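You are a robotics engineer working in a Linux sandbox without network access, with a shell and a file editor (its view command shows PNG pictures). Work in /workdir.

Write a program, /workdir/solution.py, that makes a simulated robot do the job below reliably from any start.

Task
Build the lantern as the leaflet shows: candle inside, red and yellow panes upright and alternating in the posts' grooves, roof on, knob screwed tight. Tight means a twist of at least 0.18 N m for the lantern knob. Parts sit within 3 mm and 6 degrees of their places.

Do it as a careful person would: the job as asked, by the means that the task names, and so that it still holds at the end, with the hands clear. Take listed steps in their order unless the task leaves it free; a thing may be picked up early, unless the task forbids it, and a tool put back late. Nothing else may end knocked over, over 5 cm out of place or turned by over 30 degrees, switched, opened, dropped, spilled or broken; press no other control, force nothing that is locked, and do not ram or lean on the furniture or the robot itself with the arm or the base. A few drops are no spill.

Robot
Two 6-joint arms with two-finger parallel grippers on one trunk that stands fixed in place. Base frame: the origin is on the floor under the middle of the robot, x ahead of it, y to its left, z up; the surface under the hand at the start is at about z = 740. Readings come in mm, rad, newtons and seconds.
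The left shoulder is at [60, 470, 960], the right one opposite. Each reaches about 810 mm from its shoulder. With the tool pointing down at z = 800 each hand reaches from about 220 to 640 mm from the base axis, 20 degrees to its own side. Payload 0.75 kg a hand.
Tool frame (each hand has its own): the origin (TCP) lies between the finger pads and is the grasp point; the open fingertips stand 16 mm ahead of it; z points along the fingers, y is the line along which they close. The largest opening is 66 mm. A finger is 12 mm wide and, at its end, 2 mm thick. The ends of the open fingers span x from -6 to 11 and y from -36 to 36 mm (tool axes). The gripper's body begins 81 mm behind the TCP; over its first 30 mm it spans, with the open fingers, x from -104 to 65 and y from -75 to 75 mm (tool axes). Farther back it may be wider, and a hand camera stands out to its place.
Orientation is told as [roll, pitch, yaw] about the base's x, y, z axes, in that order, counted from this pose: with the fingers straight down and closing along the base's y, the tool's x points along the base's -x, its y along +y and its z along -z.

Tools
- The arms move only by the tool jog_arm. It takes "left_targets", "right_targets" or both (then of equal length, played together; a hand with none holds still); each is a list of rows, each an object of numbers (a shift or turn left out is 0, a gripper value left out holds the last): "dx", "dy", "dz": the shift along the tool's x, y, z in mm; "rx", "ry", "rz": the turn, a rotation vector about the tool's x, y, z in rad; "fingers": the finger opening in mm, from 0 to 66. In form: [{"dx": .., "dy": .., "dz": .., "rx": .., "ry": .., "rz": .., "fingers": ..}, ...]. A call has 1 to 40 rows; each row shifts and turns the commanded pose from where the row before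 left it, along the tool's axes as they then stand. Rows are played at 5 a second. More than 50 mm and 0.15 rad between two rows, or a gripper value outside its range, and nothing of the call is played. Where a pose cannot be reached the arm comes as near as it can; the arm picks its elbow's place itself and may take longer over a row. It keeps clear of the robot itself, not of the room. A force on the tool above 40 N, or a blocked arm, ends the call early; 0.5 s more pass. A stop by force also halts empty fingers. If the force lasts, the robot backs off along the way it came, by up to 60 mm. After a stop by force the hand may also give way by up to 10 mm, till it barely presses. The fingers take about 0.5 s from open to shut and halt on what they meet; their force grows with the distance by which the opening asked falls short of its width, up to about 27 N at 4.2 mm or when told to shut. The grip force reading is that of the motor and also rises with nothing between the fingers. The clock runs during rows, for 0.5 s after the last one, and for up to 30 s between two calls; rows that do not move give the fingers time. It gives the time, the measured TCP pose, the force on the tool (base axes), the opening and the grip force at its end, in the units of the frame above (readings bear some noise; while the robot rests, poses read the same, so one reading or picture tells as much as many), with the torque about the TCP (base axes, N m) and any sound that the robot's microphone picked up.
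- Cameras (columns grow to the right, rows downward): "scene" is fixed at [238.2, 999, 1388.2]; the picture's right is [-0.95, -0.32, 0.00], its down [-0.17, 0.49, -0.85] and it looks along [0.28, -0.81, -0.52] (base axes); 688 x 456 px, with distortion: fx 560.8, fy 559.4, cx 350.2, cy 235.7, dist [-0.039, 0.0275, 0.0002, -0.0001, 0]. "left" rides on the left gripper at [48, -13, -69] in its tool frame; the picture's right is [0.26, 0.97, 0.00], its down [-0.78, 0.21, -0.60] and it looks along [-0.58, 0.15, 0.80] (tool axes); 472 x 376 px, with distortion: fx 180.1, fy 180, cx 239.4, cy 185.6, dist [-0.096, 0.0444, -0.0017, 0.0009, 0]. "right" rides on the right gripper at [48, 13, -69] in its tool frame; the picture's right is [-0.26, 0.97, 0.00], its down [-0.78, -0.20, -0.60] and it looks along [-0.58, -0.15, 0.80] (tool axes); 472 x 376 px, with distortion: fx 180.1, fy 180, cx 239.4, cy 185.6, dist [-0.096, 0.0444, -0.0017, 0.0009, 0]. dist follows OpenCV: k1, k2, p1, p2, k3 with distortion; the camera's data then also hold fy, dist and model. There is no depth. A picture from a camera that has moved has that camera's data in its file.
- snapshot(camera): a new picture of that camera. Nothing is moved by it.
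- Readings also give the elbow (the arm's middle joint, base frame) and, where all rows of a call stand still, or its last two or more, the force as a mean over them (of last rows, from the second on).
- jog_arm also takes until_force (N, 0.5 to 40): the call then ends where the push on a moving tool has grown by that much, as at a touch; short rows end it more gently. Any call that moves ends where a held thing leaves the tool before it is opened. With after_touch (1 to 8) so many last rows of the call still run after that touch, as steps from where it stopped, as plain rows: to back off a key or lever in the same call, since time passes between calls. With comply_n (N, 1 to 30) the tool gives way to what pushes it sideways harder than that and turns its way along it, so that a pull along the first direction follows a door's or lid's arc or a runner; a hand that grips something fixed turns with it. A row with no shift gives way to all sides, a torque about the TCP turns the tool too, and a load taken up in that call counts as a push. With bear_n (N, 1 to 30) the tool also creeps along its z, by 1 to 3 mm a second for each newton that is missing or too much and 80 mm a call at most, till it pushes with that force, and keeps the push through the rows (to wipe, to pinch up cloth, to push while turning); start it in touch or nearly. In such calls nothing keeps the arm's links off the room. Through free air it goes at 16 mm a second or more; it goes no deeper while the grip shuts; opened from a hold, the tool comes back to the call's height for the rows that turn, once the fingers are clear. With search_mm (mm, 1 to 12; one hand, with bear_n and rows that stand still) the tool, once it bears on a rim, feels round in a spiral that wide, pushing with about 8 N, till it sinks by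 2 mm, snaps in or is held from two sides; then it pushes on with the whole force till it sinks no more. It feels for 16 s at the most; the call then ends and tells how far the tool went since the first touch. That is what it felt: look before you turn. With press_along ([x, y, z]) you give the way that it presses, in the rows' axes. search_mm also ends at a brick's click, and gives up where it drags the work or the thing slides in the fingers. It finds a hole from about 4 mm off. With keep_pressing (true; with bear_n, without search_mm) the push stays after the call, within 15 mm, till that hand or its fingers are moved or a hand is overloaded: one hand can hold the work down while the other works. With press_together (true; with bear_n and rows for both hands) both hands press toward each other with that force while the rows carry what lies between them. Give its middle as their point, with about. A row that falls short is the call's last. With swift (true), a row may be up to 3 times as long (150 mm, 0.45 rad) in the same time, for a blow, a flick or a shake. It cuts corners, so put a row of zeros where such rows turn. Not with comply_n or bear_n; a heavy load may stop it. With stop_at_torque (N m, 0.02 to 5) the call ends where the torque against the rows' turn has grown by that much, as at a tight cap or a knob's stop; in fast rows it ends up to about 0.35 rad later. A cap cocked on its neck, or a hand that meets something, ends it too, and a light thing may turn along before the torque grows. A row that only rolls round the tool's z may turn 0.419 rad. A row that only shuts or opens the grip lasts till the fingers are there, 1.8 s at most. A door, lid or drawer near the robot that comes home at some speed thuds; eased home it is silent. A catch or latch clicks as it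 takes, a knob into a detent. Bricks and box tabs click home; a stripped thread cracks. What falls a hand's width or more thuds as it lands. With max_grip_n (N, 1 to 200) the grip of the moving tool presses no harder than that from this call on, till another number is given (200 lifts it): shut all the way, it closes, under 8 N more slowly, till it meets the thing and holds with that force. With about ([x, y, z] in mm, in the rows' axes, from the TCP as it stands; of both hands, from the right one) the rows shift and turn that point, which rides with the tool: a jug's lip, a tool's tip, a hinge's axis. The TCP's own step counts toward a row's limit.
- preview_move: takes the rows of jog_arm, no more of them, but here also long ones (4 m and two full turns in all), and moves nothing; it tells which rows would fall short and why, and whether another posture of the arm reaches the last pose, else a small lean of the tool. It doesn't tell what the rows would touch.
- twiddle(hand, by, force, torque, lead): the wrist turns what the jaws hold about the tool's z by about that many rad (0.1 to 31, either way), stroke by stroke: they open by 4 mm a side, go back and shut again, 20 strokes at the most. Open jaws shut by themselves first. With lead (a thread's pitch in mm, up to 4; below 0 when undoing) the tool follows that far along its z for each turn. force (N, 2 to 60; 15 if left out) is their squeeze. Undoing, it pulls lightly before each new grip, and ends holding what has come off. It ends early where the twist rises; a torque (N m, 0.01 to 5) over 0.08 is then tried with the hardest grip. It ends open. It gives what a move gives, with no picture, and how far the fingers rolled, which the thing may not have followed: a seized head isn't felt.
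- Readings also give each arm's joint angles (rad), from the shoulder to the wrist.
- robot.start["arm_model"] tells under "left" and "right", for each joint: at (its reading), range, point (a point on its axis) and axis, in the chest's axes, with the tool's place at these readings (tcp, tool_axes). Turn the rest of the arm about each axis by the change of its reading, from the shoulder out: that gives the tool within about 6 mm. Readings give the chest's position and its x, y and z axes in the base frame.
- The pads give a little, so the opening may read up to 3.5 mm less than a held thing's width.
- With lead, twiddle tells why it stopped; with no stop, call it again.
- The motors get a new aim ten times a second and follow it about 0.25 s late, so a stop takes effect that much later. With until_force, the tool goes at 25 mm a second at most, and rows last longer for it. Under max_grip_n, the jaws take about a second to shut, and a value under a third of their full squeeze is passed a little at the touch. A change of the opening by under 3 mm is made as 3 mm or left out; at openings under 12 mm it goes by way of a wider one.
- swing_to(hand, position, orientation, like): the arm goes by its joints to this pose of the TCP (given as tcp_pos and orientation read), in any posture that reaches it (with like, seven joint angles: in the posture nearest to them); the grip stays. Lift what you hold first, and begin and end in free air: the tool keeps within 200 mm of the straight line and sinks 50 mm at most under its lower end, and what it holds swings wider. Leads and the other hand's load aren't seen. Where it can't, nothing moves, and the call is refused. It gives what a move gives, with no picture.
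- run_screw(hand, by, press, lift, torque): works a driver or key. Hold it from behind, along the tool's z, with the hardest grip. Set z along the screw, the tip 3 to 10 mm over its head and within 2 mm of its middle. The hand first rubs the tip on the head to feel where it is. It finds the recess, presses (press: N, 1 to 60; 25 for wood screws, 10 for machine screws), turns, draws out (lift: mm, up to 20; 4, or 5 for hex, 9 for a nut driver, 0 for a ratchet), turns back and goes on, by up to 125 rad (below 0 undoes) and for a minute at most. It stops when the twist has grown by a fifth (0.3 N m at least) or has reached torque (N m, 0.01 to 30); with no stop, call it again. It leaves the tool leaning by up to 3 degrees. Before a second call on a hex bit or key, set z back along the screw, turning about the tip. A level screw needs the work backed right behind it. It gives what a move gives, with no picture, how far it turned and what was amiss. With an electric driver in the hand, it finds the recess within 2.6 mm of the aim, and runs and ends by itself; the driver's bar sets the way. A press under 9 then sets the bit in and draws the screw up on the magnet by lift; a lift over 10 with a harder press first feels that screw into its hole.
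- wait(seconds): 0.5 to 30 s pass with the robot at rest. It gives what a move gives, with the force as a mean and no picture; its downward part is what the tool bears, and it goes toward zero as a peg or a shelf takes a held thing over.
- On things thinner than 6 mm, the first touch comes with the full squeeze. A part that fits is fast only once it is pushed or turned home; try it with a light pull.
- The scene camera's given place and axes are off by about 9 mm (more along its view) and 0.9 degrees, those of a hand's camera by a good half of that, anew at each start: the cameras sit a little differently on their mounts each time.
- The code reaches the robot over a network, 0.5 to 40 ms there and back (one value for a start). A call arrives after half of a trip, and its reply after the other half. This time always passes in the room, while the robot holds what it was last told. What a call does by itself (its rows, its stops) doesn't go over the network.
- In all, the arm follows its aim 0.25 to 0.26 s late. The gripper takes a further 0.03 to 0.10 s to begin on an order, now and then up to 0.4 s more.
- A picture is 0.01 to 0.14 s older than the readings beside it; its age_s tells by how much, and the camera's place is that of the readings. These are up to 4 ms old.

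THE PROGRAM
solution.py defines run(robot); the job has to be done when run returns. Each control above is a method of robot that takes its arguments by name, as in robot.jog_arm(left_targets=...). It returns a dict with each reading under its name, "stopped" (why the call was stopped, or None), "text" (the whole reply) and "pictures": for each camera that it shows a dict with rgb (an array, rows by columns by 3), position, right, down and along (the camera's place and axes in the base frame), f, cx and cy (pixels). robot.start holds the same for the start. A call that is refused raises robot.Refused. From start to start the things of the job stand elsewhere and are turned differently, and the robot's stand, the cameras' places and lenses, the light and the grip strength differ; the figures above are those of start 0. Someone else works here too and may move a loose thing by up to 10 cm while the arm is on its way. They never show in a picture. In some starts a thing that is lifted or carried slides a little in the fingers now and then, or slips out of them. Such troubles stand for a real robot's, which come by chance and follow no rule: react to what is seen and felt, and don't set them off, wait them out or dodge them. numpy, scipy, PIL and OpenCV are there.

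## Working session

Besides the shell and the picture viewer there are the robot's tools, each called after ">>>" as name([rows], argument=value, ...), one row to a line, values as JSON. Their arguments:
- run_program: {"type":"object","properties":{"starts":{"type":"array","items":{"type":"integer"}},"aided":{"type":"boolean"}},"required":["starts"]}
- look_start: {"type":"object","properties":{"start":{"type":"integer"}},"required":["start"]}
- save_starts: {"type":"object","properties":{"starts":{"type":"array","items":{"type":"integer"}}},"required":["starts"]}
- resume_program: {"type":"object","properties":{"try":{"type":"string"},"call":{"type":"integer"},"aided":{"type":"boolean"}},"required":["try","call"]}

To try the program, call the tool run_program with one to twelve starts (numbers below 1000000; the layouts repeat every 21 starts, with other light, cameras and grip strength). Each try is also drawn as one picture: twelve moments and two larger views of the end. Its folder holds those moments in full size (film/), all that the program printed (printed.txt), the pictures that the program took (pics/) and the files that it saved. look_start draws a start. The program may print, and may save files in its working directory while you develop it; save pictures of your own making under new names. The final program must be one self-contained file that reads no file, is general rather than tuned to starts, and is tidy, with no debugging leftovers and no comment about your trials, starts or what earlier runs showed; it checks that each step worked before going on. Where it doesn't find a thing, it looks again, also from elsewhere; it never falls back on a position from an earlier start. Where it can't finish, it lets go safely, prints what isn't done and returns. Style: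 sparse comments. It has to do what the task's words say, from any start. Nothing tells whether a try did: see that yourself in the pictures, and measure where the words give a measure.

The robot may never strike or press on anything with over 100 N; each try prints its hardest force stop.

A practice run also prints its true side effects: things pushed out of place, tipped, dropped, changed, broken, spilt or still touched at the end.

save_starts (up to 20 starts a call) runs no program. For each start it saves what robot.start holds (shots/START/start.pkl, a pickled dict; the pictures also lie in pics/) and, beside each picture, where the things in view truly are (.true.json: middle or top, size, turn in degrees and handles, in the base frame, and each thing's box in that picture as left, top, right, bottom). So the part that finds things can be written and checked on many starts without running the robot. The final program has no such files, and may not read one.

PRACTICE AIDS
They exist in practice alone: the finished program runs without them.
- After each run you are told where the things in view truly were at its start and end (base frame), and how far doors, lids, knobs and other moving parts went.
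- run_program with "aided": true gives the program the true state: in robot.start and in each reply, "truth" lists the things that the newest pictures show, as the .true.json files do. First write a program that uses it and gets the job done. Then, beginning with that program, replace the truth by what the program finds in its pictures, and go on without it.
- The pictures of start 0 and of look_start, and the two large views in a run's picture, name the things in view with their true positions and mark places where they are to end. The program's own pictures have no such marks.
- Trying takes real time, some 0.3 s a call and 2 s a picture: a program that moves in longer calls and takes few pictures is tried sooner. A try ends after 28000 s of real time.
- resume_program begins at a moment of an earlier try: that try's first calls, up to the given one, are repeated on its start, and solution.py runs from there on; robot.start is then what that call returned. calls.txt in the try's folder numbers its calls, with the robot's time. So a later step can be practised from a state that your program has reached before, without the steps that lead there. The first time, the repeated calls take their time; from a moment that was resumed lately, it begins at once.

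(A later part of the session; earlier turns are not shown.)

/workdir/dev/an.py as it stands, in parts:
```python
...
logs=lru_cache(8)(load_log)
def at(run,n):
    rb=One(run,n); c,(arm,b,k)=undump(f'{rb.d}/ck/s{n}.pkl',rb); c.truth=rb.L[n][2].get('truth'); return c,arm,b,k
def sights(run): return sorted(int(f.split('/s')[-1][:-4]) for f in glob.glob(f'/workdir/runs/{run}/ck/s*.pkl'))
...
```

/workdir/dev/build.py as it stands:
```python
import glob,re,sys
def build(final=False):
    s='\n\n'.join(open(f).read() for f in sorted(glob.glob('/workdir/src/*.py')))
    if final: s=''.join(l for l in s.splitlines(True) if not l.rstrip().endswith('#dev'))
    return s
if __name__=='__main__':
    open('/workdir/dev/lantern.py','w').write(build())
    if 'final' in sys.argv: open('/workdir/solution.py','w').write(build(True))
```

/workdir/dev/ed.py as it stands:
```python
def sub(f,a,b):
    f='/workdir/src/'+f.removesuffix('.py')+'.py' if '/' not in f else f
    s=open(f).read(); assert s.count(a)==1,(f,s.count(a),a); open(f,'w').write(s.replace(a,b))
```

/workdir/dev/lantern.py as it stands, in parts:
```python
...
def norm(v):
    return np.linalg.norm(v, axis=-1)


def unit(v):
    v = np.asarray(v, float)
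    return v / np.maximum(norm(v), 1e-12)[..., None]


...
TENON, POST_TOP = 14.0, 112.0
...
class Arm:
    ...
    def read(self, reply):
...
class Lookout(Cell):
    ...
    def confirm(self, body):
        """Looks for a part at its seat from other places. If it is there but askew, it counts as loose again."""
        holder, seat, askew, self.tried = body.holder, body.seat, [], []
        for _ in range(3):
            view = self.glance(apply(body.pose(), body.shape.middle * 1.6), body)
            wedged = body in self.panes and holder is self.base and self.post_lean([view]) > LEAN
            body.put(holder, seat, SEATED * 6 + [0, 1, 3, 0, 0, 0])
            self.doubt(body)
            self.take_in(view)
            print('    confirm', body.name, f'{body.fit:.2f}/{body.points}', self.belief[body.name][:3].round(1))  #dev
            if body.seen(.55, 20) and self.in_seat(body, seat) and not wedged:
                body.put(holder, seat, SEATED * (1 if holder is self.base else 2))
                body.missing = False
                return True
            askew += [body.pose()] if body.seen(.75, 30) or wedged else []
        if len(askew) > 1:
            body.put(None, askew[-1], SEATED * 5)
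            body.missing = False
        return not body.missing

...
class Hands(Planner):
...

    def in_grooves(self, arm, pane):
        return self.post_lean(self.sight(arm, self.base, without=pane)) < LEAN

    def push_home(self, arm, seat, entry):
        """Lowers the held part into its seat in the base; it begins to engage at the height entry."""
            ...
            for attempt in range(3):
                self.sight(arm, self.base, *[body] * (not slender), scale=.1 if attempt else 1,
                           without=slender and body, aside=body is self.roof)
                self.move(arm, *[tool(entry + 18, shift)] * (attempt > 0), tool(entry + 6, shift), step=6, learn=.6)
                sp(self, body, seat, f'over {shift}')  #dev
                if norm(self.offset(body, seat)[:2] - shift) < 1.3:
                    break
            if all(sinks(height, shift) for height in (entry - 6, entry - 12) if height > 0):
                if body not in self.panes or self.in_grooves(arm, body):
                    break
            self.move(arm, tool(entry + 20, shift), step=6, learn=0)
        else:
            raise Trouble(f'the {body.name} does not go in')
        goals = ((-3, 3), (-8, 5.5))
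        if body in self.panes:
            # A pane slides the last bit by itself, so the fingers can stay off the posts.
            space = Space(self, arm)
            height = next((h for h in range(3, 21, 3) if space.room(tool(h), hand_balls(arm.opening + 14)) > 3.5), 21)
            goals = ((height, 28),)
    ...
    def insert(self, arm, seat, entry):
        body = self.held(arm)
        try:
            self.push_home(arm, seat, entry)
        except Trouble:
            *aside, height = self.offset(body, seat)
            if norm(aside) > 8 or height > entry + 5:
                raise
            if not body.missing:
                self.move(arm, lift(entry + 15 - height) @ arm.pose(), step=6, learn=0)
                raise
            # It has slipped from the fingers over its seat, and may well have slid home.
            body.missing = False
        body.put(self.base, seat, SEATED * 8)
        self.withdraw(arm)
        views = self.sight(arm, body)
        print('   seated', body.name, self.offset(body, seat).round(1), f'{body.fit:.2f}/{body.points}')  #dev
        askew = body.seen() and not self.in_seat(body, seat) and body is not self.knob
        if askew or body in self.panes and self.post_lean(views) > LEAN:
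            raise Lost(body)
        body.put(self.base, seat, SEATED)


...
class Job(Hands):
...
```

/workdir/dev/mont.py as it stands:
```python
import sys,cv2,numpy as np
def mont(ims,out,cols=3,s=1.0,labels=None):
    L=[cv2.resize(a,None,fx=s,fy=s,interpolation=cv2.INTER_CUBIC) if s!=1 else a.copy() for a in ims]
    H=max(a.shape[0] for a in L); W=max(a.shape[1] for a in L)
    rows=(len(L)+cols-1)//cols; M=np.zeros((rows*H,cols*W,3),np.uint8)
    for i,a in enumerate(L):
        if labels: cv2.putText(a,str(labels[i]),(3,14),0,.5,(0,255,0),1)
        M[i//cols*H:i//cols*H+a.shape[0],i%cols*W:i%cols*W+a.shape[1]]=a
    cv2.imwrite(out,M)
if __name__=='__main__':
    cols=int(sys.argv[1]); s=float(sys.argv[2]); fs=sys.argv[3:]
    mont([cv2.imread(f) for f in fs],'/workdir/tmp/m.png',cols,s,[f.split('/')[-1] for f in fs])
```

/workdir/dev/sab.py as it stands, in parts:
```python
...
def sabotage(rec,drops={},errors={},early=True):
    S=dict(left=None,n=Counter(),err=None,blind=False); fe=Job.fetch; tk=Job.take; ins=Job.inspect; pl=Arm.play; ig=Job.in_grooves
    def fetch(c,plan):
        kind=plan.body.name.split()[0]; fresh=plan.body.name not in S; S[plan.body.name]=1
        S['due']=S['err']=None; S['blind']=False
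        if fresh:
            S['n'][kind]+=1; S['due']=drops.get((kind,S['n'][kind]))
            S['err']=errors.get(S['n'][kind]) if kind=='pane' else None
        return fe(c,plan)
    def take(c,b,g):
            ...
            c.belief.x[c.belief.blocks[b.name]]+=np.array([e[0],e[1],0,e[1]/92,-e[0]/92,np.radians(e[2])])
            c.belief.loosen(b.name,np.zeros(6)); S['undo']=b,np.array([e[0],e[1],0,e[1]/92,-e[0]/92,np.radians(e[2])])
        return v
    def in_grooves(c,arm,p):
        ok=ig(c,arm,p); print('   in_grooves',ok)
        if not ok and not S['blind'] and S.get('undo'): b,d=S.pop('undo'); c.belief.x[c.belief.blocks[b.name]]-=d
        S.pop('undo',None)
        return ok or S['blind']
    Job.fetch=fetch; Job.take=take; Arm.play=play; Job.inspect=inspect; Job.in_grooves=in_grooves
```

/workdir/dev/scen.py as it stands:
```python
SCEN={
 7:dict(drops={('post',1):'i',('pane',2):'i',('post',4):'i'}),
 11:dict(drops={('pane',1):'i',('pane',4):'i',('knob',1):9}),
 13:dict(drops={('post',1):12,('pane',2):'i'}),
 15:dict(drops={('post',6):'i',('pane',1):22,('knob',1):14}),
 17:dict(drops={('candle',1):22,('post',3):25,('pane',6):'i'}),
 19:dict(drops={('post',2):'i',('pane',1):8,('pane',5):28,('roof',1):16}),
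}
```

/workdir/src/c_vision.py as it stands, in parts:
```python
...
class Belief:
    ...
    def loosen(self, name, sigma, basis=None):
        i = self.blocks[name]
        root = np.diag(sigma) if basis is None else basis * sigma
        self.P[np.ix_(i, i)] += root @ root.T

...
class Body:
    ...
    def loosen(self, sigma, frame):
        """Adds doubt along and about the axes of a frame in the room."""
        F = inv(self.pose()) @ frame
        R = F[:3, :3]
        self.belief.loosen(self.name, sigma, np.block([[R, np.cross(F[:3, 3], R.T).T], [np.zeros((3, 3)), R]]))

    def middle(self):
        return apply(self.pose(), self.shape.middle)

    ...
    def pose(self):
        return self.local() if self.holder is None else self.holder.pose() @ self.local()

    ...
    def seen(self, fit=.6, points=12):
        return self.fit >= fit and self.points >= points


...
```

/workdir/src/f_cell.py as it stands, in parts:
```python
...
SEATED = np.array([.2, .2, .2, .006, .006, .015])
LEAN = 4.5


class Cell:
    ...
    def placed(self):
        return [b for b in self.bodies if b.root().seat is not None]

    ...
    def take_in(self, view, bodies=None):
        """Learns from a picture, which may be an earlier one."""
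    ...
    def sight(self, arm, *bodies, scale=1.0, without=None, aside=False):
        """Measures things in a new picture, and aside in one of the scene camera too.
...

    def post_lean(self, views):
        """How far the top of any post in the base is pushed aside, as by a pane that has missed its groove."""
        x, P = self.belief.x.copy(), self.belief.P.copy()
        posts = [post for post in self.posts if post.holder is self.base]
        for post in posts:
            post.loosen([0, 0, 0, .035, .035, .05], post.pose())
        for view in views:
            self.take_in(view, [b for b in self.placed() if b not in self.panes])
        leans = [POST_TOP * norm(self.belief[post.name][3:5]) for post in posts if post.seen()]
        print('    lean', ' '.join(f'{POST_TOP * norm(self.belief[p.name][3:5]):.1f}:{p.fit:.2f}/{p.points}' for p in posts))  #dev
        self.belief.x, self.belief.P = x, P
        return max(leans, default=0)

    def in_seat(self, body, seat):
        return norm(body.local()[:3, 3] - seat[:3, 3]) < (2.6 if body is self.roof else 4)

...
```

```bash
cd /workdir/dev && cat > e.py <<'EOF'
from ed import sub
sub('h_skills','''    def in_grooves(self, arm, pane):
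        return self.post_lean(self.sight(arm, self.base, without=pane)) < LEAN

''','')
sub('h_skills','''                if body not in self.panes or self.in_grooves(arm, body):
                    break
''','''                break
''')
sub('h_skills','body in self.panes and self.post_lean(views) > LEAN','body in self.panes and self.wedged(body, views)')
sub('f_find','self.post_lean([view]) > LEAN','self.wedged(body, [view])')
sub('f_cell','LEAN = 4.5\n','')
s=open('/workdir/src/f_cell.py').read()
a=s.index('    def post_lean'); b=s.index('    def in_seat')
s=s[:a]+'''    def wedged(self, pane, views):
        """Whether a pane pushes one of its posts aside, as it does when it has missed the groove."""
        x, P = self.belief.x.copy(), self.belief.P.copy()
        posts = sorted(self.posts, key=lambda post: norm(post.middle() - pane.middle()))[:2]
        for post in posts:
            post.loosen([0, 0, 0, .035, .035, .05], post.pose())
        for view in views:
            self.take_in(view, [b for b in self.placed() if b not in self.panes])
        leans = [POST_TOP * post.pose()[:2, 2] @ unit((post.middle() - pane.middle())[:2]) for post in posts if post.seen()]
        print('    lean', np.round(leans, 1))  #dev
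        self.belief.x, self.belief.P = x, P
        return max(leans, default=0) > 5.5

'''+s[b:]
open('/workdir/src/f_cell.py','w').write(s)
f='/workdir/dev/sab.py'; s=open(f).read()
s=s.replace('; ig=Job.in_grooves','').replace('; Job.in_grooves=in_grooves','')
a=s.index('    def in_grooves'); b=s.index('    Job.fetch=')
open(f,'w').write(s[:a]+s[b:])
EOF
python3 e.py && echo 'SCEN={}' > scen.py && cd .. && grep -n "LEAN\|post_lean\|in_grooves" src/*.py dev/m*.py dev/dbg.py; python3 dev/build.py && cat dev/an.py dev/mock.py && cat src/c_vision.py
```

```text
from rp import *
from dbg import *
from mont import mont
class One:
    Refused=Exception
    def __init__(s,run,n): s.d,s.L=logs(run); s.n=n
    def snapshot(s,camera):
        n=s.n+(s.L[s.n][1]['camera']!=camera); return {'pictures':{camera:picture(s.d,s.L,n)}}
from functools import lru_cache
logs=lru_cache(8)(load_log)
def at(run,n):
    rb=One(run,n); c,(arm,b,k)=undump(f'{rb.d}/ck/s{n}.pkl',rb); c.truth=rb.L[n][2].get('truth'); return c,arm,b,k
def sights(run): return sorted(int(f.split('/s')[-1][:-4]) for f in glob.glob(f'/workdir/runs/{run}/ck/s*.pkl'))
def crop(view,X,size=300,k=None,outl=True,gain=1.0,bodies=None):
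    uv=view.project(X); m=(uv.min(0)+uv.max(0))/2; k=k or size/(np.ptp(uv,axis=0).max()+16)
    M=np.array([[k,0,size/2-k*m[0]],[0,k,size/2-k*m[1]]]); im=cv2.warpAffine(view.rgb[...,::-1],M,(size,size),flags=cv2.INTER_CUBIC)
    if gain!=1: im=(255*(im/255.)**(1/gain)).astype('uint8')
    mk=cv2.warpAffine((~view.free).astype('uint8'),M,(size,size)); im[cv2.morphologyEx(mk,cv2.MORPH_GRADIENT,np.ones((2,2)))>0]=(255,120,0)
    for b,E in view.outlines.items() if outl else ():
        if bodies and b not in bodies: continue
        U=view.project(apply(b.pose(),E.X)); miss=np.abs(E.misses(view,b.pose()))
        for u,w,e in zip(U,E.weight,miss):
            x,y=np.round(M@[*u,1]).astype(int)
            if 0<x<size and 0<y<size: im[y-1:y+1,x-1:x+1]=(0,255,0) if w>0 and e<1 else (255,0,255)
    return im
def terr(c,body):
    """estimate minus truth of the body's middle, frames tied by the base (base axes)"""
    T=c.truth; B=[t for t in T if 'base' in t['name']]; n=body.name.split()[0]; L=[t for t in T if n in t['name'] and 'holder' not in t['name']]
    if not B or not L: return None
    m=body.middle()-c.base.middle(); t=min(L,key=lambda t:norm(np.subtract(t['centre'],B[0]['centre'])-m))
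    return m-np.subtract(t['centre'],B[0]['centre'])
def view_at(c,run,n):
    d,L=logs(run); cam=L[n][1]['camera']; c.robot=One(run,n)
    last=[r for k,_,r in L[:n] if k!='snapshot'][-1]
    for a in c.arms: a.read(last)
    c.truth=L[n][2].get('truth')
    return c.look_around([]) if cam=='scene' else c.look(getattr(c,cam),[])
def step(run,k=0):
    ns=sorted(int(f.split('/c')[-1][:-4]) for f in glob.glob(f'/workdir/runs/{run}/ck/c*.pkl')); return undump(f'/workdir/runs/{run}/ck/c{ns[k]}.pkl',One(run,0))[0]
def rect_(v,T,x0,x1,z0,z1,k=3,y=0):
    X=grid(np.arange(z1,z0,-1/k),(y,),np.arange(x0,x1,1/k))[:,::-1]; w=len(np.arange(x0,x1,1/k))
    return sample(v.rgb[...,::-1].copy(),v.project(apply(T,X)).reshape(-1,w,2))
import os; os.environ['OMP_NUM_THREADS']=os.environ['OPENBLAS_NUM_THREADS']='1'
from dbg import *; import lay,sys,io,contextlib,traceback
class Fake:
    Refused=Exception
    def __init__(s,st): s.start=st
rows=[0]
def follow(a,path,fingers=None,**k):
    a.q=np.array(path[-1]); rows[0]+=len(path)+3
    if fingers is not None: a.opening=fingers
def grip(a,o): a.opening=o if o else a.want; rows[0]+=6
Arm.follow=follow; Arm.grip=grip; Arm.settle=lambda *a,**k:True
LN.st=LN.sp=lambda *a:None
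tk=Job.take
def take(c,b,p,*a,**k): p.arm.want=p.hold.width; return tk(c,b,p,*a,**k)
Job.take=take; Job.look=Job.sight=lambda *a,**k:[]
def roll(a,x,step,**k): a.q=a.q+[0,0,0,0,0,x]; return 'torque' if k else None
Arm.roll=roll; Arm.torque=lambda a:.3+a.q[5]*9; Job.watch=lambda c:None
gk=Job.grip_knob
def grip_knob(c,a,r): a.want=28; c.knob.put(c.base,lift(KNOB_SEAT)); return gk(c,a,r)
Job.grip_knob=grip_knob
def one(s,jit=0):
    c=Job(Fake(pickle.load(open(f'/workdir/shots/{s}/start.pkl','rb')))); from_truth(c,lay.things(s)); rows[0]=0
    for a in c.arms: a.q=a.joints_for(leaning((330,a.side*520,1050),0,0))
    out=io.StringIO(); t0=time.time(); res='ok'
    with contextlib.redirect_stdout(out):
        try:
            for n in range(30):
                if not c.undone(): break
                step=c.next_step()
                step()
            else: res='LOOP'
        except Trouble as e: res=f'FAIL {step.__name__} {e} @'+'/'.join(f'{f.name}' for f in traceback.extract_tb(e.__traceback__)[2:]).replace('take/take','take')
    L=out.getvalue().splitlines()
    def short(l):
        w=l.replace('[',' ').replace(']',' ').split()
        if w[0]!='fetch': return l if w[0]=='site' else ''
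        n=w[1]; cost,ch=w[-5:-3]
        if (n=='post' and float(cost)<3) or (n=='pane' and float(cost)<7) or (n=='roof' and float(cost)<2): return ''
        return f"{n}:{cost}/{ch}"+(f"@{w[-3]}{w[-2]}" if float(w[-1])<760 and n!='base' else '')
    print(s,res,f'cpu{time.time()-t0:.0f} move{rows[0]/5:.0f}s |',' '.join(filter(None,map(short,L))),flush=True)
if __name__=='__main__':
    from multiprocessing import Pool
    S=[int(a) for a in sys.argv[1:]] or range(20)
    with Pool(2) as p: p.map(one,S,1)
# ---------------------------------------------------------------- pictures

TONE = np.array([[.3, .9, .5], [.4, -.9, .5], [.3, 0, -1]], np.float32)


class View:
    """One picture. T is the camera's pose, free marks the pixels that the fingers do not hide."""

    def __init__(self, picture):
        self.rgb = np.asarray(picture['rgb'])[..., :3]
        self.height, self.width = self.rgb.shape[:2]
        self.f = np.array([picture['f'], picture.get('fy', picture['f'])], float)
        self.centre = np.array([picture['cx'], picture['cy']], float)
        self.dist = np.asarray(picture.get('dist', np.zeros(5)), float)
        u, _, v = np.linalg.svd(np.c_[picture['right'], picture['down'], picture['along']])
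        self.told = tf(picture['position'], u @ v)
        self.T = self.told
        pixels = self.rgb.reshape(-1, 3)[::7].astype(float)
        bright = pixels.max(1)
        pale = pixels[(pixels.min(1) > .75 * bright) & (bright >= np.percentile(bright, 70))]
        white = np.median(pale, 0) if len(pale) > 50 else np.full(3, 200.0)
        self.img = (self.rgb / np.maximum(white, 120)).astype(np.float32)
        self.tone = self.img @ TONE
        self.free = np.ones((self.height, self.width), bool)
        self.blurs, self.outlines, self.camera, self.reading = {}, {}, None, None

    def blurred(self, blur):
        if blur not in self.blurs:
            self.blurs[blur] = cv2.GaussianBlur(self.tone, (0, 0), blur)
        return self.blurs[blur]

    def project(self, X):
        P = apply(inv(self.T), X)
        z = np.maximum(P[..., 2], 1.0)
        x, y = P[..., 0] / z, P[..., 1] / z
        r = np.minimum(x * x + y * y, 4)
        k1, k2, p1, p2, k3 = self.dist
        g = 1 + r * (k1 + r * (k2 + r * k3))
        uv = np.stack([x * g + 2 * p1 * x * y + p2 * (r + 2 * x * x),
                       y * g + p1 * (r + 2 * y * y) + 2 * p2 * x * y], -1)
        return np.where(P[..., 2:] > 10, uv * self.f + self.centre, -1e4)

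    def rays(self, uv):
        K = np.array([[self.f[0], 0, self.centre[0]], [0, self.f[1], self.centre[1]], [0, 0, 1]])
        xy = cv2.undistortPointsIter(np.asarray(uv, float).reshape(-1, 1, 2), K, self.dist, None, None, (3, 30, 1e-4))
        return np.c_[xy[:, 0], np.ones(len(xy))] @ self.T[:3, :3].T

    def sees(self, uv):
        u, v = uv[..., 0], uv[..., 1]
        inside = (u > 3) & (u < self.width - 4) & (v > 3) & (v < self.height - 4)
        return inside & self.free[np.clip(v + .5, 0, self.height - 1).astype(int),
                                  np.clip(u + .5, 0, self.width - 1).astype(int)]

    def render(self, scene):
        """The depth and the colour that a scene would have in this picture."""
        us, vs = np.arange(1, self.width + 2, 3), np.arange(1, self.height + 2, 3)
        layers = np.column_stack(cast(scene, self.T[:3, 3], self.rays(grid(us, vs)))).astype(np.float32)
        image = layers.reshape(len(us), len(vs), 4).swapaxes(0, 1).repeat(3, 0).repeat(3, 1)[:self.height, :self.width]
        return image[..., 0], image[..., 1:]

    def hide(self, scene):
        self.free = self.free & (cv2.erode(self.render(scene)[0], np.ones((7, 7))) > 1e8)

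    def hide_balls(self, B):
        mask = np.zeros(self.free.shape, np.uint8)
        depth = apply(inv(self.T), B[:, :3])[:, 2]
        for uv, z, r in zip(self.project(B[:, :3]), depth, B[:, 3]):
            if z > r and np.abs(uv).max() < 1500:
                cv2.circle(mask, tuple(np.round(uv).astype(int).tolist()), int(1.15 * r / z * self.f[0] + 3), 1, -1)
        self.free = self.free & (mask == 0)

    def sees_past(self, B, X):
        """Which points are in the picture and not in line with one of some balls."""
        to_balls = B[:, :3] - self.T[:3, 3]
        misses = norm(to_balls)[:, None] ** 2 - (to_balls @ unit(X - self.T[:3, 3]).T) ** 2
        return self.sees(self.project(X)) & (misses > (1.15 * B[:, 3:] + 6) ** 2).all(0)

    def slopes(self, X):
        """Pixels per mm of shift along each room axis: points x 2 x 3."""
        return np.stack([self.project(X + d) - self.project(X - d) for d in np.eye(3) * .01], -1) * 50


def sample(image, uv):
    maps = uv.reshape(len(uv), -1, 2).astype(np.float32)
    parts = [cv2.remap(image, m[..., 0], m[..., 1], cv2.INTER_LINEAR, borderMode=cv2.BORDER_REPLICATE)
             for m in np.array_split(maps, len(maps) // 30000 + 1)]
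    return np.concatenate(parts).reshape(uv.shape[:-1] + image.shape[2:])


class Outline:
    """The visible edge points of a shape, with the step in colour that is due across each."""

    def __init__(self, view, shape, T, others=(), gap=2.5):
        eye = view.T[:3, 3]
        origin = (eye - T[:3, 3]) @ T[:3, :3]
        front1, front2 = (((origin - shape.a) * n).sum(1) > 0 for n in (shape.n1, shape.n2))
        edge = np.flatnonzero(np.where(shape.smooth, front1 ^ front2, front1 | front2))
        a, b = unit(shape.a[edge] - origin), unit(shape.b[edge] - origin)
        pixels = norm(a - b) * view.f[0]
        count = np.clip(np.round(pixels / gap), pixels > .8, 80).astype(int)
        t = (np.arange(count.sum()) - np.repeat(np.cumsum(count) - count, count) + .5) / np.repeat(count, count)
        edge = np.repeat(edge, count)
        near, far = norm(shape.a[edge] - origin), norm(shape.b[edge] - origin)
        t = t * near / (t * near + (1 - t) * far)
        X = shape.a[edge] + t[:, None] * (shape.b[edge] - shape.a[edge])
        keep = view.sees(view.project(apply(T, X)))
        edge, X, t = edge[keep], X[keep], t[keep]
        W = apply(T, X)
        uv, ray = view.project(W), W - eye
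        along = unit(shape.b[edge] - shape.a[edge]) @ T[:3, :3].T
        side = unit(np.cross(ray, along)) * norm(ray)[:, None] / view.f[0]
        outward = (shape.n1[edge] + shape.n2[edge]) @ T[:3, :3].T * .03
        hit, colour = cast([(shape, T), *others], eye,
                           np.vstack([ray + outward] + [ray + k * side for k in (.7, -.7, 2, -2)]))
        colour = colour.reshape(5, len(ray), 3)
        step = (colour[1] - colour[2]) @ TONE
        normal = unit(view.project(W + .1 * along) - uv)[:, ::-1] * [-1, 1]
        normal *= np.sign(((view.project(W + side) - uv) * normal).sum(1))[:, None]
        clean = np.nan_to_num(norm(colour[3] - colour[1]) + norm(colour[4] - colour[2]), nan=9) < .25
        keep = ((1 - hit[:len(ray)]) * norm(ray) < .3) & (np.nan_to_num(norm(step)) > .11)
        self.edge, self.t, self.X, self.uv, self.normal, self.step, self.clean = (
            v[keep] for v in (edge, t, X, uv, normal, step, clean))
        self.found, self.weight = self.uv, np.zeros(len(self.uv))

    def __len__(self):
        return len(self.uv)

    def agreement(self, view, uv, blur, pick=slice(None)):
        """How well the steps show at uv (trials x points x 2), from 0 to 1 for each trial."""
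        image = view.blurred(blur)
        normal, step = self.normal[pick] * blur, self.step[pick]
        seen = sample(image, uv + normal) - sample(image, uv - normal)
        along = (seen * unit(step)).sum(-1)
        return (np.clip(along / (.35 * norm(step)), 0, 1) * np.clip(along / (norm(seen) + 1e-6), 0, 1)
                * view.sees(uv)).mean(-1)

    def match(self, view, reach, around=None):
        """Finds each point's step within reach pixels along its normal."""
        around = self.uv if around is None else around
        s = np.arange(-reach - 1.5, reach + 1.51, .5)
        tangent = self.normal[:, ::-1] * [1, -1]
        uv = (around[:, None, None] + s[None, :, None, None] * self.normal[:, None, None]
              + np.array([-1., 0, 1])[None, None, :, None] * tangent[:, None, None])
        profile = sample(view.tone, uv).mean(2)
        seen, s = profile[:, 3:] - profile[:, :-3], (s[3:] + s[:-3]) / 2
        along = np.einsum('nsc,nc->ns', seen, unit(self.step))
        strength = np.minimum(along, .5 * norm(self.step)[:, None]) * np.clip(along / (norm(seen) + 1e-6), 0, 1)
        peak = (along[:, 1:-1] >= along[:, :-2]) & (along[:, 1:-1] > along[:, 2:])
        score = np.where(peak, strength[:, 1:-1] * (1 - .5 * (s[1:-1] / (reach + .5)) ** 2), 0)
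        i, j = np.arange(len(self)), score.argmax(1) + 1
        a, b, c = along[i, j - 1], along[i, j], along[i, j + 1]
        offset = s[j] + .25 * np.clip((a - c) / np.minimum(a - 2 * b + c, -1e-6), -1, 1)
        self.found = around + offset[:, None] * self.normal
        self.weight = np.clip((score[i, j - 1] - .025) / .06, 0, 1) * np.where(self.clean, 1, .3) * view.sees(self.found)

    def misses(self, view, T):
        return ((view.project(apply(T, self.X)) - self.found) * self.normal).sum(1)

    def fit(self, view, T):
        good = (self.weight > 0) & (np.abs(self.misses(view, T)) < 1)
        return np.average(good, weights=np.minimum(norm(self.step), .5) * np.where(self.clean, 1, .4))


# ---------------------------------------------------------------- what is known

class Belief:
    """One Gaussian over the arms' errors and the poses of all things, in named blocks."""

    def __init__(self):
        self.x, self.P, self.blocks = np.zeros(0), np.zeros((0, 0)), {}

    def reset(self, name, sigma):
        if name not in self.blocks:
            self.blocks[name] = np.arange(len(sigma)) + len(self.x)
            self.x, self.P = np.pad(self.x, (0, len(sigma))), np.pad(self.P, (0, len(sigma)))
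        i = self.blocks[name]
        self.x[i] = self.P[i, :] = self.P[:, i] = 0
        self.loosen(name, sigma)

    def loosen(self, name, sigma, basis=None):
        i = self.blocks[name]
        root = np.diag(sigma) if basis is None else basis * sigma
        self.P[np.ix_(i, i)] += root @ root.T

    def __getitem__(self, name):
        return self.x[self.blocks[name]]

    def slopes(self, pose, names):
        """The twist of pose() per unit of each state."""
        J, start = np.zeros((6, len(self.x))), pose()
        for i in np.concatenate([self.blocks[n] for n in names]):
            if self.P[i, i] > 0:
                self.x[i] += 1e-5
                moved = pose()
                self.x[i] -= 1e-5
                S = moved[:3, :3] @ start[:3, :3].T
                J[:, i] = np.r_[moved[:3, 3] - start[:3, 3], S[2, 1], S[0, 2], S[1, 0]] * 1e5
        return J


class Body:
    """A thing whose pose is that of its holder (None for the room), a seat on it and a small unknown rest."""

    def __init__(self, belief, name, shape):
        self.belief, self.name, self.shape = belief, name, shape
        self.holder = self.seat = self.grasp = self.home = None
        self.fit, self.points, self.missing, self.tumbled = 0.0, 0, False, False

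    def put(self, holder, seat, sigma=np.zeros(6)):
        self.holder, self.seat = holder, seat
        self.belief.reset(self.name, sigma)

    def loosen(self, sigma, frame):
        """Adds doubt along and about the axes of a frame in the room."""
        F = inv(self.pose()) @ frame
        R = F[:3, :3]
        self.belief.loosen(self.name, sigma, np.block([[R, np.cross(F[:3, 3], R.T).T], [np.zeros((3, 3)), R]]))

    def middle(self):
        return apply(self.pose(), self.shape.middle)

    def root(self):
        """The body that bears this one and is itself in a hand or on the table."""
        return self.holder.root() if isinstance(self.holder, Body) else self

    def local(self):
        d = self.belief[self.name]
        return self.seat @ tf(d[:3], mat(d[3:]))

    def pose(self):
        return self.local() if self.holder is None else self.holder.pose() @ self.local()

    def names(self):
        return [self.name] + ([] if self.holder is None else self.holder.names())

    def seen(self, fit=.6, points=12):
        return self.fit >= fit and self.points >= points


def relative_slopes(belief, camera, body, camera_slopes):
    """Twist of the body against the camera, about the body's origin, per unit of each state."""
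    J = belief.slopes(body.pose, body.names()) - camera_slopes
    J[:3] -= np.cross(camera_slopes[3:].T, body.pose()[:3, 3] - camera.pose()[:3, 3]).T
    return J


def twist_slopes(view, T, X, pivot=None):
    """Pixels per unit of twist of the pose T about its origin or a pivot: points x 2 x 6."""
    W = apply(T, X)
    A = view.slopes(W)
    return np.concatenate([A, np.cross((W - (T[:3, 3] if pivot is None else pivot))[:, None], A)], 2)


def search(parts, spread, effort=1.0):
    """The (score, twist) that lays some (view, outline, slopes) best on their pictures; spread is its covariance."""
    total = sum(len(outline) for _, outline, _ in parts)
    pick = slice(None, None, total // 120 + 1)
    values, vectors = np.linalg.eigh(spread)
    root = vectors * np.sqrt(np.maximum(values, 0))
    Bs = [A[pick] @ root for _, _, A in parts]
    B = np.concatenate(Bs)
    sharpness = np.einsum('nck,ncl->kl', B, B) / len(B)
    rng = np.random.default_rng(0)
    mean, cov = np.zeros(6), np.eye(6) * 1.4
    for count, blur in ((2500, 2.2), (700, 1.7), (400, 1.3), (300, 1.0)):
        trials = np.vstack([mean, rng.multivariate_normal(mean, cov, int(count * effort))])
        score = sum(outline.agreement(view, outline.uv[pick] + np.moveaxis(B @ trials.T, 2, 0), blur, pick) * len(outline)
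                    for (view, outline, _), B in zip(parts, Bs)) / total
        order = np.argsort(.004 * (trials ** 2).sum(1) - score)
        mean = trials[order[0]]
        near = trials[order[:int(25 * effort ** .5)]] - mean
        cov = np.linalg.inv(np.linalg.inv(near.T @ near / len(near) + np.eye(6) * 1e-3) + sharpness / (1.5 * blur) ** 2)
    return score[order[0]], root @ mean


def absorb(belief, view, camera, bodies, backdrop):
    """Updates the belief with the edges of the bodies in one picture, leaving out those that do not fit."""
    x0, bodies = belief.x.copy(), list(bodies)
    while bodies:
        belief.x = x0.copy()
        H, outlines = fit_edges(belief, view, camera, bodies, backdrop)
        for body in bodies:
            outline = outlines.get(body)
            body.points = len(outline) if outline else 0
            body.fit = outline.fit(view, body.pose()) if outline else 0.0
        bad = [b for b in outlines if b.fit < .45]
        if not bad:
            P = np.linalg.solve(np.eye(len(H)) + belief.P @ H, belief.P)
            belief.P = (P + P.T) / 2
            view.outlines = outlines
            return
        worst = min(b.fit for b in bad)
        bodies = [b for b in outlines if b.fit >= min(.45, worst + .15)]
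    belief.x = x0
    view.T = camera.pose()


def fit_edges(belief, view, camera, bodies, backdrop):
    x0, n = belief.x.copy(), len(belief.x)
    H, outlines = np.zeros((n, n)), {}
    for stage in range(3):
        view.T = camera.pose()
        scene = {b: (b.shape, b.pose()) for b in [*backdrop, *bodies]}
        camera_slopes = belief.slopes(camera.pose, camera.names())
        outlines, slopes = {}, {}
        for body in bodies:
            outline = Outline(view, *scene[body], [v for b, v in scene.items() if b is not body])
            if len(outline) < 8:
                continue
            J = relative_slopes(belief, camera, body, camera_slopes)
            around, reach = None, (3, 2.5, 1.5)[stage]
            if stage == 0:
                A, spread = twist_slopes(view, body.pose(), outline.X), J @ belief.P @ J.T
                if np.einsum('nck,kl,ncl->', A, spread, A) / len(A) > 1.5 ** 2:
                    around = outline.uv + A @ search([(view, outline, A)], spread)[1]
            outline.match(view, reach, around)
            outlines[body], slopes[body] = outline, J
        for step in range(3):
            H, g = np.zeros((n, n)), np.zeros(n)
            for body, outline in outlines.items():
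                T = body.pose()
                A = np.einsum('nc,nck->nk', outline.normal, twist_slopes(view, T, outline.X))
                miss = outline.misses(view, T)
                # The points of one edge share much of their error.
                w = outline.weight / (.3 ** 2 + .2 ** 2 * np.bincount(outline.edge)[outline.edge])
                if stage or step:
                    w = w / (1 + (miss / (1.5, .8, .5)[stage]) ** 2)
                H += slopes[body].T @ (A.T @ (w[:, None] * A)) @ slopes[body]
                g += slopes[body].T @ (A.T @ (w * miss))
            belief.x = x0 + np.linalg.solve(np.eye(n) + belief.P @ H, belief.P @ (H @ (belief.x - x0) - g))
            view.T = camera.pose()
    return H, outlines
```

```bash
cd /workdir/dev && cat > x.py <<'EOF'
from an import *
def one(run):
    d,L=logs(run); R=[]
    for n in sights(run):
        c,arm,b,k=at(run,n)
        if b[0] in c.panes and b[0].holder is c.base:
            o=io.StringIO()
            with contextlib.redirect_stdout(o):
                v=c.sight(arm,*b); w=c.wedged(b[0],v)
            R.append(f"{n}:{o.getvalue().split('lean')[-1].strip()}{'!!' if w else ''}")
    return run+' '+' '.join(R)
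from multiprocessing import Pool
print(*Pool(2).map(one,['030_start1','030_start3','031_start11','031_start13','031_start17','031_start19']),sep='\n')
EOF
python3 x.py; cd ..; cat src/b_shapes.py src/g_plans.py
```

```text
030_start1 225:[-0.7  0.3] 258:[-0.7  0.5] 304:[-0.2  0.1] 341:[8.]!! 371:[ 0.3 -0.5] 416:[-0.1 -0. ] 468:[ 0.2 -0.4]
030_start3 248:[-0.4] 284:[0.2] 319:[-1.6] 344:[0.4] 394:[ 0.2 -0.7] 436:[ 2.5 -2.9]
031_start11 342:[ 0.7 -1.3] 373:[0.3 0.3] 410:[0.3 5.1] 511:[ 1.  -0.3] 545:[-0.4] 582:[-0.3  0.1]
031_start13 287:[-0.3 -0.1] 419:[-0.3] 442:[ 0.1 -0.7] 464:[0.2] 505:[8.9]!! 538:[1.2 0.3] 574:[ 3.4 -0. ]
031_start17 358:[-0.5 -0.4] 382:[-0.]
031_start19 298:[-0.8  0.3] 344:[-1.7  0.2] 366:[-0.4  0.5] 411:[-1.4  0.5] 490:[-0.  -9.3]
# ---------------------------------------------------------------- the parts

# Colours are relative to the white of the table; ANY stands for one that cannot be foreseen.
WOOD, GOLD, RED, PINE = (.5, .26, .22), (.82, .6, .15), (.8, .16, .1), (.9, .73, .5)
YELLOW, STEEL = (1.05, .85, .42), (.7, .68, .65)
BLACK, GREY, ANY = (.05, .03, .03), (.2, .19, .18), (np.nan,) * 3

DECK, ROD_TOP, POST_RING = 29.0, 200.0, 72.0
TENON, POST_TOP = 14.0, 112.0
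PANE_WIDTH, PANE_HEIGHT = 62.0, 108.0
CANDLE_HEIGHT, ROOF_HEIGHT = 70.0, 56.0


def lathe(colour, *profile, sides=16, lid=None):
    return [Solid(ring(r0, sides), z0, z1, colour, top=ring(r1, sides), smooth=True, lid=lid)
            for (r0, z0), (r1, z1) in zip(profile, profile[1:])]


BASE = Shape(
    Solid(ring(100, 6), 0, 5.9, GOLD), Solid(ring(92.9, 6), 5.9, DECK, WOOD),
    *lathe(STEEL, (3, DECK), (3, ROD_TOP), sides=12),
    *[Solid(rect(11.7, 7.6, POST_RING), DECK - 1, DECK + .02, BLACK, at=turn(rz(a))) for a in circle(6)])
ROOF = Shape(
    Solid(ring(104, 6), 9, 12, RED), Solid(ring(104, 6), 12, 38, RED, top=ring(17, 6)),
    *lathe(ANY, (17, 33), (17, ROOF_HEIGHT), sides=24, lid=GOLD),
    *[Solid(rect(14, 5, 105), 3, 16, GOLD, at=turn(rz(a)), mute=True) for a in circle(6)])
POST_RACK = Shape(Solid(rect(100.2, 170), 0, 22.3, PINE))
PANE_RACK = Shape(Solid(rect(270.2, 110), 0, 20.3, PINE))
POST = Shape(*[Solid(section, 0, POST_TOP, WOOD) for section in (
    [(9, -5.2), (9, 5.2), (0, 10.4), (0, -10.4)], [(0, 10.4), (-2.8, 8.8), (0, 4)], [(0, -4), (-2.8, -8.8), (0, -10.4)],
    [(-3.7, -2.5), (-3.7, 2.5), (-6.2, 6.8), (-9, 5.2), (-9, -5.2), (-6.2, -6.8)],
    [(0, -4.6), (0, 4.6), (-3.8, 2.5), (-3.8, -2.5)])],
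    Solid(rect(11, 7), 2 - TENON, 0, WOOD), Solid(rect(7.5, 3.5), -TENON, 2 - TENON, WOOD, top=rect(11, 7)))
PANES = {colour: Shape(Solid(rect(PANE_WIDTH, 3), 0, PANE_HEIGHT, colour)) for colour in (RED, YELLOW, ANY)}
CANDLE, LYING_CANDLE = [Shape(
    *lathe(GOLD, (16.8, 0), (16.8, 15.2)), *lathe(side, (16.2, 15.2), (16.2, CANDLE_HEIGHT), lid=lid),
    *lathe(GREY, (3.7, CANDLE_HEIGHT - 1), (3.7, CANDLE_HEIGHT + .02), sides=12))
    for side, lid in (((1.13, 1.06, .95), (1.15, 1.12, 1.08)), ((1.3, 1.24, 1.15), (.85, .78, .68)))]
KNOB = Shape(*lathe(GOLD, (13.8, 0), (13.8, 18.2), (6.4, 25.5), (7.8, 32), (.6, 40.4)),
             *lathe(BLACK, (3.6, -.02), (3.6, 1), sides=12))
STAND = Shape(Solid(rect(400, 1400, -6), 0, 843, ANY),
              *[Solid(rect(260, 220, 45, y), 843, 895, ANY) for y in (470, -470)])


def finger_section(side, x0, x1, y0, y1):
    return rect(x1 - x0, y1 - y0, (x0 + x1) / 2, side * (y0 + y1) / 2)


FINGERTIPS = {side: Shape(
    Solid(finger_section(side, -12, 14.4, 3, 14.8), -14, 16, GREY, top=finger_section(side, -1.4, 8.5, .1, 1.6)),
    Solid(finger_section(side, -14, 16, 2, 17), -20, -13, ANY, mute=True)) for side in (1, -1)}
FINGERS = {side: Shape(
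    Solid(finger_section(side, -26, 26, 5, 31), -48, 16, ANY, top=finger_section(side, -1.4, 8.5, 0, 1.6)),
    Solid(finger_section(side, -26, 31, 4, 29), -62, -44, ANY, top=finger_section(side, -26, 27, 4, 31)),
    Solid(finger_section(side, -26, 38, -2, 24), -85, -60, ANY)) for side in (1, -1)}
# ---------------------------------------------------------------- choosing how to carry a thing

class Hold:
    """A way to pinch a thing: the tool's pose in the thing's frame. Only a final hold serves to put it down."""

    def __init__(self, point, heading, tilt, width, cost=0.0, final=True, short=0.0):
        self.pose = leaning(point, heading, np.radians(tilt)) @ tf(-PINCH - short * UP)
        self.tilt, self.width, self.cost, self.final = tilt, width, cost, final
        self.opening = min(width + 20 - 2 * short, 66)

    def fits(self, opening):
        return max(self.width - 4.5, .7) < opening < self.width + 3.5

    def balls(self, opening):
        B = hand_balls(opening)
        return np.c_[apply(self.pose, B[:, :3]), B[:, 3]]


class Handling:
    """The holds for a kind of thing, which looks the same after each of so many equal turns.

    The rescues are further holds with which to pick it up after a fall."""

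    def __init__(self, holds, spins, level=False, rescues=()):
        self.holds, self.spins, self.level, self.rescues = holds, turns(spins), level, list(rescues)

    @lru_cache(None)
    def passes(self, given):
        """The (cost, hold, spin) with which the other hand can take the thing over."""
        options, A = [], given.balls(given.width)
        for hold in () if self.level else self.holds:
            B = np.vstack([hold.balls(hold.width), hold.balls(hold.opening)])
            for spin in self.spins[::max(len(self.spins) // 8, 1)]:
                gaps = cdist(A[:, :3], apply(spin, B[:, :3])) - A[:, 3:] - B[:, 3]
                fingers, hands = gaps.min(), gaps[np.ix_(A[:, 3] > 11, B[:, 3] > 11)].min()
                if fingers > 5 and hands > 20:
                    options.append((hold.cost + (max(45 - hands, 0) / 25) ** 2 + (max(11 - fingers, 0) / 3) ** 2, hold, spin))
        return options


class Grasp:
    """One hand's turn at a thing. If it takes over from the other hand, meeting is where that one holds it."""

    def __init__(self, arm, hold, spin):
        self.arm, self.hold, self.spin, self.meeting = arm, hold, spin, None


class Plan:
    def __init__(self, cost, body, grasps, target=None):
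        self.cost, self.body, self.grasps, self.target = cost, body, grasps, target

    def __lt__(self, other):
        return self.cost < other.cost


def cheapest(plans):
    return min((plan for plan in plans if plan), default=None)


def axis_holds(height, width, tilts, headings=(0,), **options):
    return [Hold((0, 0, height), heading, tilt, width, cost, **options)
            for tilt, cost in tilts.items() for heading in headings]


BASE_HANDLING = Handling(axis_holds(
    ROD_TOP - 26, 6, {0: .3, -15: .2, 20: .5, -30: 0, -45: 0, -60: .3, -75: 1, 40: 1.5, 60: 2.5, 75: 3},
    circle(3) / 6), 6, level=True)
ROOF_HANDLING = Handling(axis_holds(
    47, 34, {0: 0, -15: .4, 15: .4, -30: 1, 30: 1, -42: 2, 42: 2}, circle(3) / 6), 6, level=True)
CANDLE_HANDLING = Handling(
    axis_holds(36, 32, {60: .3, 72: .6}) + axis_holds(28, 32, {60: .6, 72: .9})
    + axis_holds(58, 32, {sign * tilt: tilt / 150 for tilt in (0, 25, 42, 48, 54, 60, 66, 72) for sign in (1, -1)}), 72,
    rescues=[hold for height in (10, 28, 58) for hold in axis_holds(
        height, 32, dict.fromkeys((90, -90, 115, -115, 135, -135, 180)[:4 if height > 10 else 7], 1), final=False)])
KNOB_HANDLING = Handling(
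    [Hold((-PINCH[0], 0, 10), 0, 0, 28)]
    + axis_holds(9, 28, {90: 0, -90: 0, 110: .3, -110: .3, 130: .8, -128: .8, 70: .5, -70: .5, 180: 0}, final=False)
    + axis_holds(9, 28, {sign * tilt: 2 for tilt in (60, 80, 100, 120, 140) for sign in (1, -1)}, final=False, short=3.5)
    + axis_holds(11, 28, {25: .3, -25: .3, 45: .6, -38: .6}, final=False), 48)
POST_HANDLING = Handling(
    [Hold((0, 0, POST_TOP - 18), np.pi / 2 + k * SIXTH, tilt, 18, (tilt / 25) ** 2 + (k % 3 > 0))
     for k in range(6) for tilt in (0, -15, 15, -30, 30)]
    + axis_holds(20, 18, {90: 2, -90: 2, 125: 2, -125: 2}, np.pi / 2 + circle(6), final=False), 1,
    rescues=[Hold((0, 0, height), k * SIXTH / 2, tilt, 18 if k % 2 else 20, abs(height - 50) / 40 + abs(abs(tilt) - 90) / 50, False)
             for k in range(12) for height in (14, 50, 72, 98) for tilt in (90, -90, 65, -65, 115, -115, 135, -135, 45, -45)])
PANE_TOP_HOLDS = [Hold((3, 0, PANE_HEIGHT - 16), heading, tilt, 3, cost) for heading, tilt, cost in (
    (0, 0, 0), (0, -12, 0), (0, -25, .6), (0, -38, 1.5), (np.pi, 22, .6), (np.pi, 35, 1.2))]
PANE_HANDLING = Handling(PANE_TOP_HOLDS + [
    Hold((-19, 0, height), heading, tilt, 3, cost, final=False) for heading, tilt, height, cost in (
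        (0, 78, 72, 0), (0, 70, 70, .3), (0, 85, 78, .3), (0, 60, 70, .6), (0, 45, 85, 1),
        (np.pi, -60, 80, .5), (np.pi, -45, 85, .8))], 2,
    rescues=[Hold((0, -5 - abs(abs(tilt) - 90) / 14, height), np.sign(tilt) * np.pi / 2, tilt, PANE_WIDTH,
                  abs(height - 45) / 40 + abs(abs(tilt) - 90) / 20, False)
             for height in (12, 30, 54, 96) for tilt in (90, -90, 70, -70, 110, -110, 50, -50, 130, -130)]
    + [Hold((x, 0, height), 0, tilt, 3, 1, False) for x, height, tilt in (
        (0, 16, 180), (0, 16, 150), (0, 16, -150), (-19, 25, 90), (19, 25, -90), (-19, 25, 125), (19, 25, -125))])

MEETING_TURNS = Rotation.from_euler('yxz', grid(circle(16), (-.35, 0, .35), (-.5, 0, .5))).as_matrix()
MEETING_PLACES = grid((330, 400, 470), (-110, 0, 110), (960, 1040))


def taking(G):
    return np.stack([G @ lift(-50), G @ lift(-22), G, lift(25) @ G], -3)


def placing(G, entry):
    return np.stack([lift(entry + 20) @ G, lift(entry / 2) @ G, G, G @ lift(-35)], -3)


class Planner(Rescue):
    def first_grasps(self, space, body, handling):
        if body.holder is space.arm:
            yield Plan(0, body, [body.grasp])
        holds = handling.holds + (handling.rescues if body.holder is None and body.tumbled else [])
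        for hold in () if body.holder in self.arms else holds:
            G = body.pose() @ handling.spins @ hold.pose
            slope = np.abs(G[:, 2, 1])
            options = space.ranked(taking(G), hold.opening, np.where(slope > .45, np.inf, hold.cost + 6 * slope))
            open_above = ((cost, k) for cost, k in options
                          if all(space.room(lift(h) @ G[k], HAND_BALLS) > 4 for h in (12, 36, 48, 60, 75)))
            for cost, k in islice(open_above, 6 if handling.level else 1):
                yield Plan(cost + self.mishaps[space.arm, hold], body, [Grasp(space.arm, hold, handling.spins[k])])

    def meeting(self, spaces, body, giver, taker):
        """The (cost, pose) of the thing in the air at which it passes most easily from hand to hand."""
        tools = {giver.arm: giver.hold.pose, taker.arm: taker.spin @ taker.hold.pose}
        across = apply(tools[self.left], (0, 0, -HAND)) - apply(tools[self.right], (0, 0, -HAND))
        R = MEETING_TURNS @ Rotation.align_vectors([(0, 1, 0)], [across])[0].as_matrix()
        M = np.tile(np.eye(4), (len(MEETING_PLACES), len(R), 1, 1))
        M[..., :3, :3], M[..., :3, 3] = R, MEETING_PLACES[:, None] - R @ giver.hold.pose[:3, 3]
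        M = M.reshape(-1, 4, 4)
        guess, best = (1 - M[:, 2, 2]) / 2, (np.inf, None)
        ways = {arm: np.stack([M @ G @ lift(-55), M @ G], 1) for arm, G in tools.items()}
        postures = {arm: arm.solve(way.reshape(-1, 4, 4)).reshape(-1, 2, 6) for arm, way in ways.items()}
        for Q in postures.values():
            guess = guess + np.maximum(strain(Q[:, 0]), strain(Q[:, 1]))
        for k in np.argsort(guess)[:60]:
            if guess[k] >= best[0] - .2:
                break
            if spaces[giver.arm].gaps(np.pad(apply(M[k], body.shape.points), ((0, 0), (0, 1)))).min() > 25:
                cost = guess[k] + sum(spaces[arm].tightness(postures[arm][k], ways[arm][k], 45, 30) for arm in tools)
                best = min(best, (cost, M[k]), key=first)
        return best

    def can_carry(self, space, body, grasp, target, entry):
        G = body.pose() @ grasp.spin @ grasp.hold.pose
        start = G if body.holder is grasp.arm else lift(25) @ G
        ends = grasp.arm.solve(np.array([start, lift(entry + 20) @ target @ grasp.hold.pose]))
        route = Route(space, grasp.hold.width, self.bulk(body, G), level=True)
        return np.isfinite(ends).all() and route.find(*ends, 25) is not None

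    def choose(self, bodies, handling, targets, entry=None, costs=0.0):
        """The easiest plan to bring one of some like things to one of the targets, if need be from hand to hand.

        With an entry the targets are seats that begin to engage at that height, else places on the table."""
        without = {body: {arm: Space(self, arm, [body], alone=True) for arm in self.arms} for body in [None, *bodies]}
        queue = sorted(plan for space in without[None].values() for body in bodies
                       for plan in self.first_grasps(space, body, handling))
        done, best = set(), Plan(np.inf, None, [])
        while queue and queue[0].cost < best.cost - .2:
            plan = heappop(queue)
            body, last, after = plan.body, plan.grasps[-1], without[plan.body]
            if (last.arm, last.hold) in done:
                continue
            if len(plan.grasps) > 1 and last.meeting is None:
                more, last.meeting = self.meeting(after, body, plan.grasps[-2], last)
                heappush(queue, Plan(plan.cost + more, body, plan.grasps))
                continue
            if not handling.level:
                done.add((last.arm, last.hold))
            if last.hold.final or entry is None:
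                ways = placing(np.array(targets) @ last.hold.pose, entry or 10)
                for cost, k in after[last.arm].ranked(ways, last.hold.width + 12, plan.cost + costs, best.cost):
                    if not handling.level or self.can_carry(after[last.arm], body, last, targets[k], entry or 10):
                        best = Plan(cost, body, plan.grasps, targets[k])
                        break
            for cost, hold, spin in handling.passes(last.hold) if len(plan.grasps) < 3 else ():
                taker = Grasp(self.other(last.arm), hold, spin)
                heappush(queue, Plan(plan.cost + 3 + cost + self.mishaps[taker.arm, hold], body, plan.grasps + [taker]))
        return best if best.grasps else None
```

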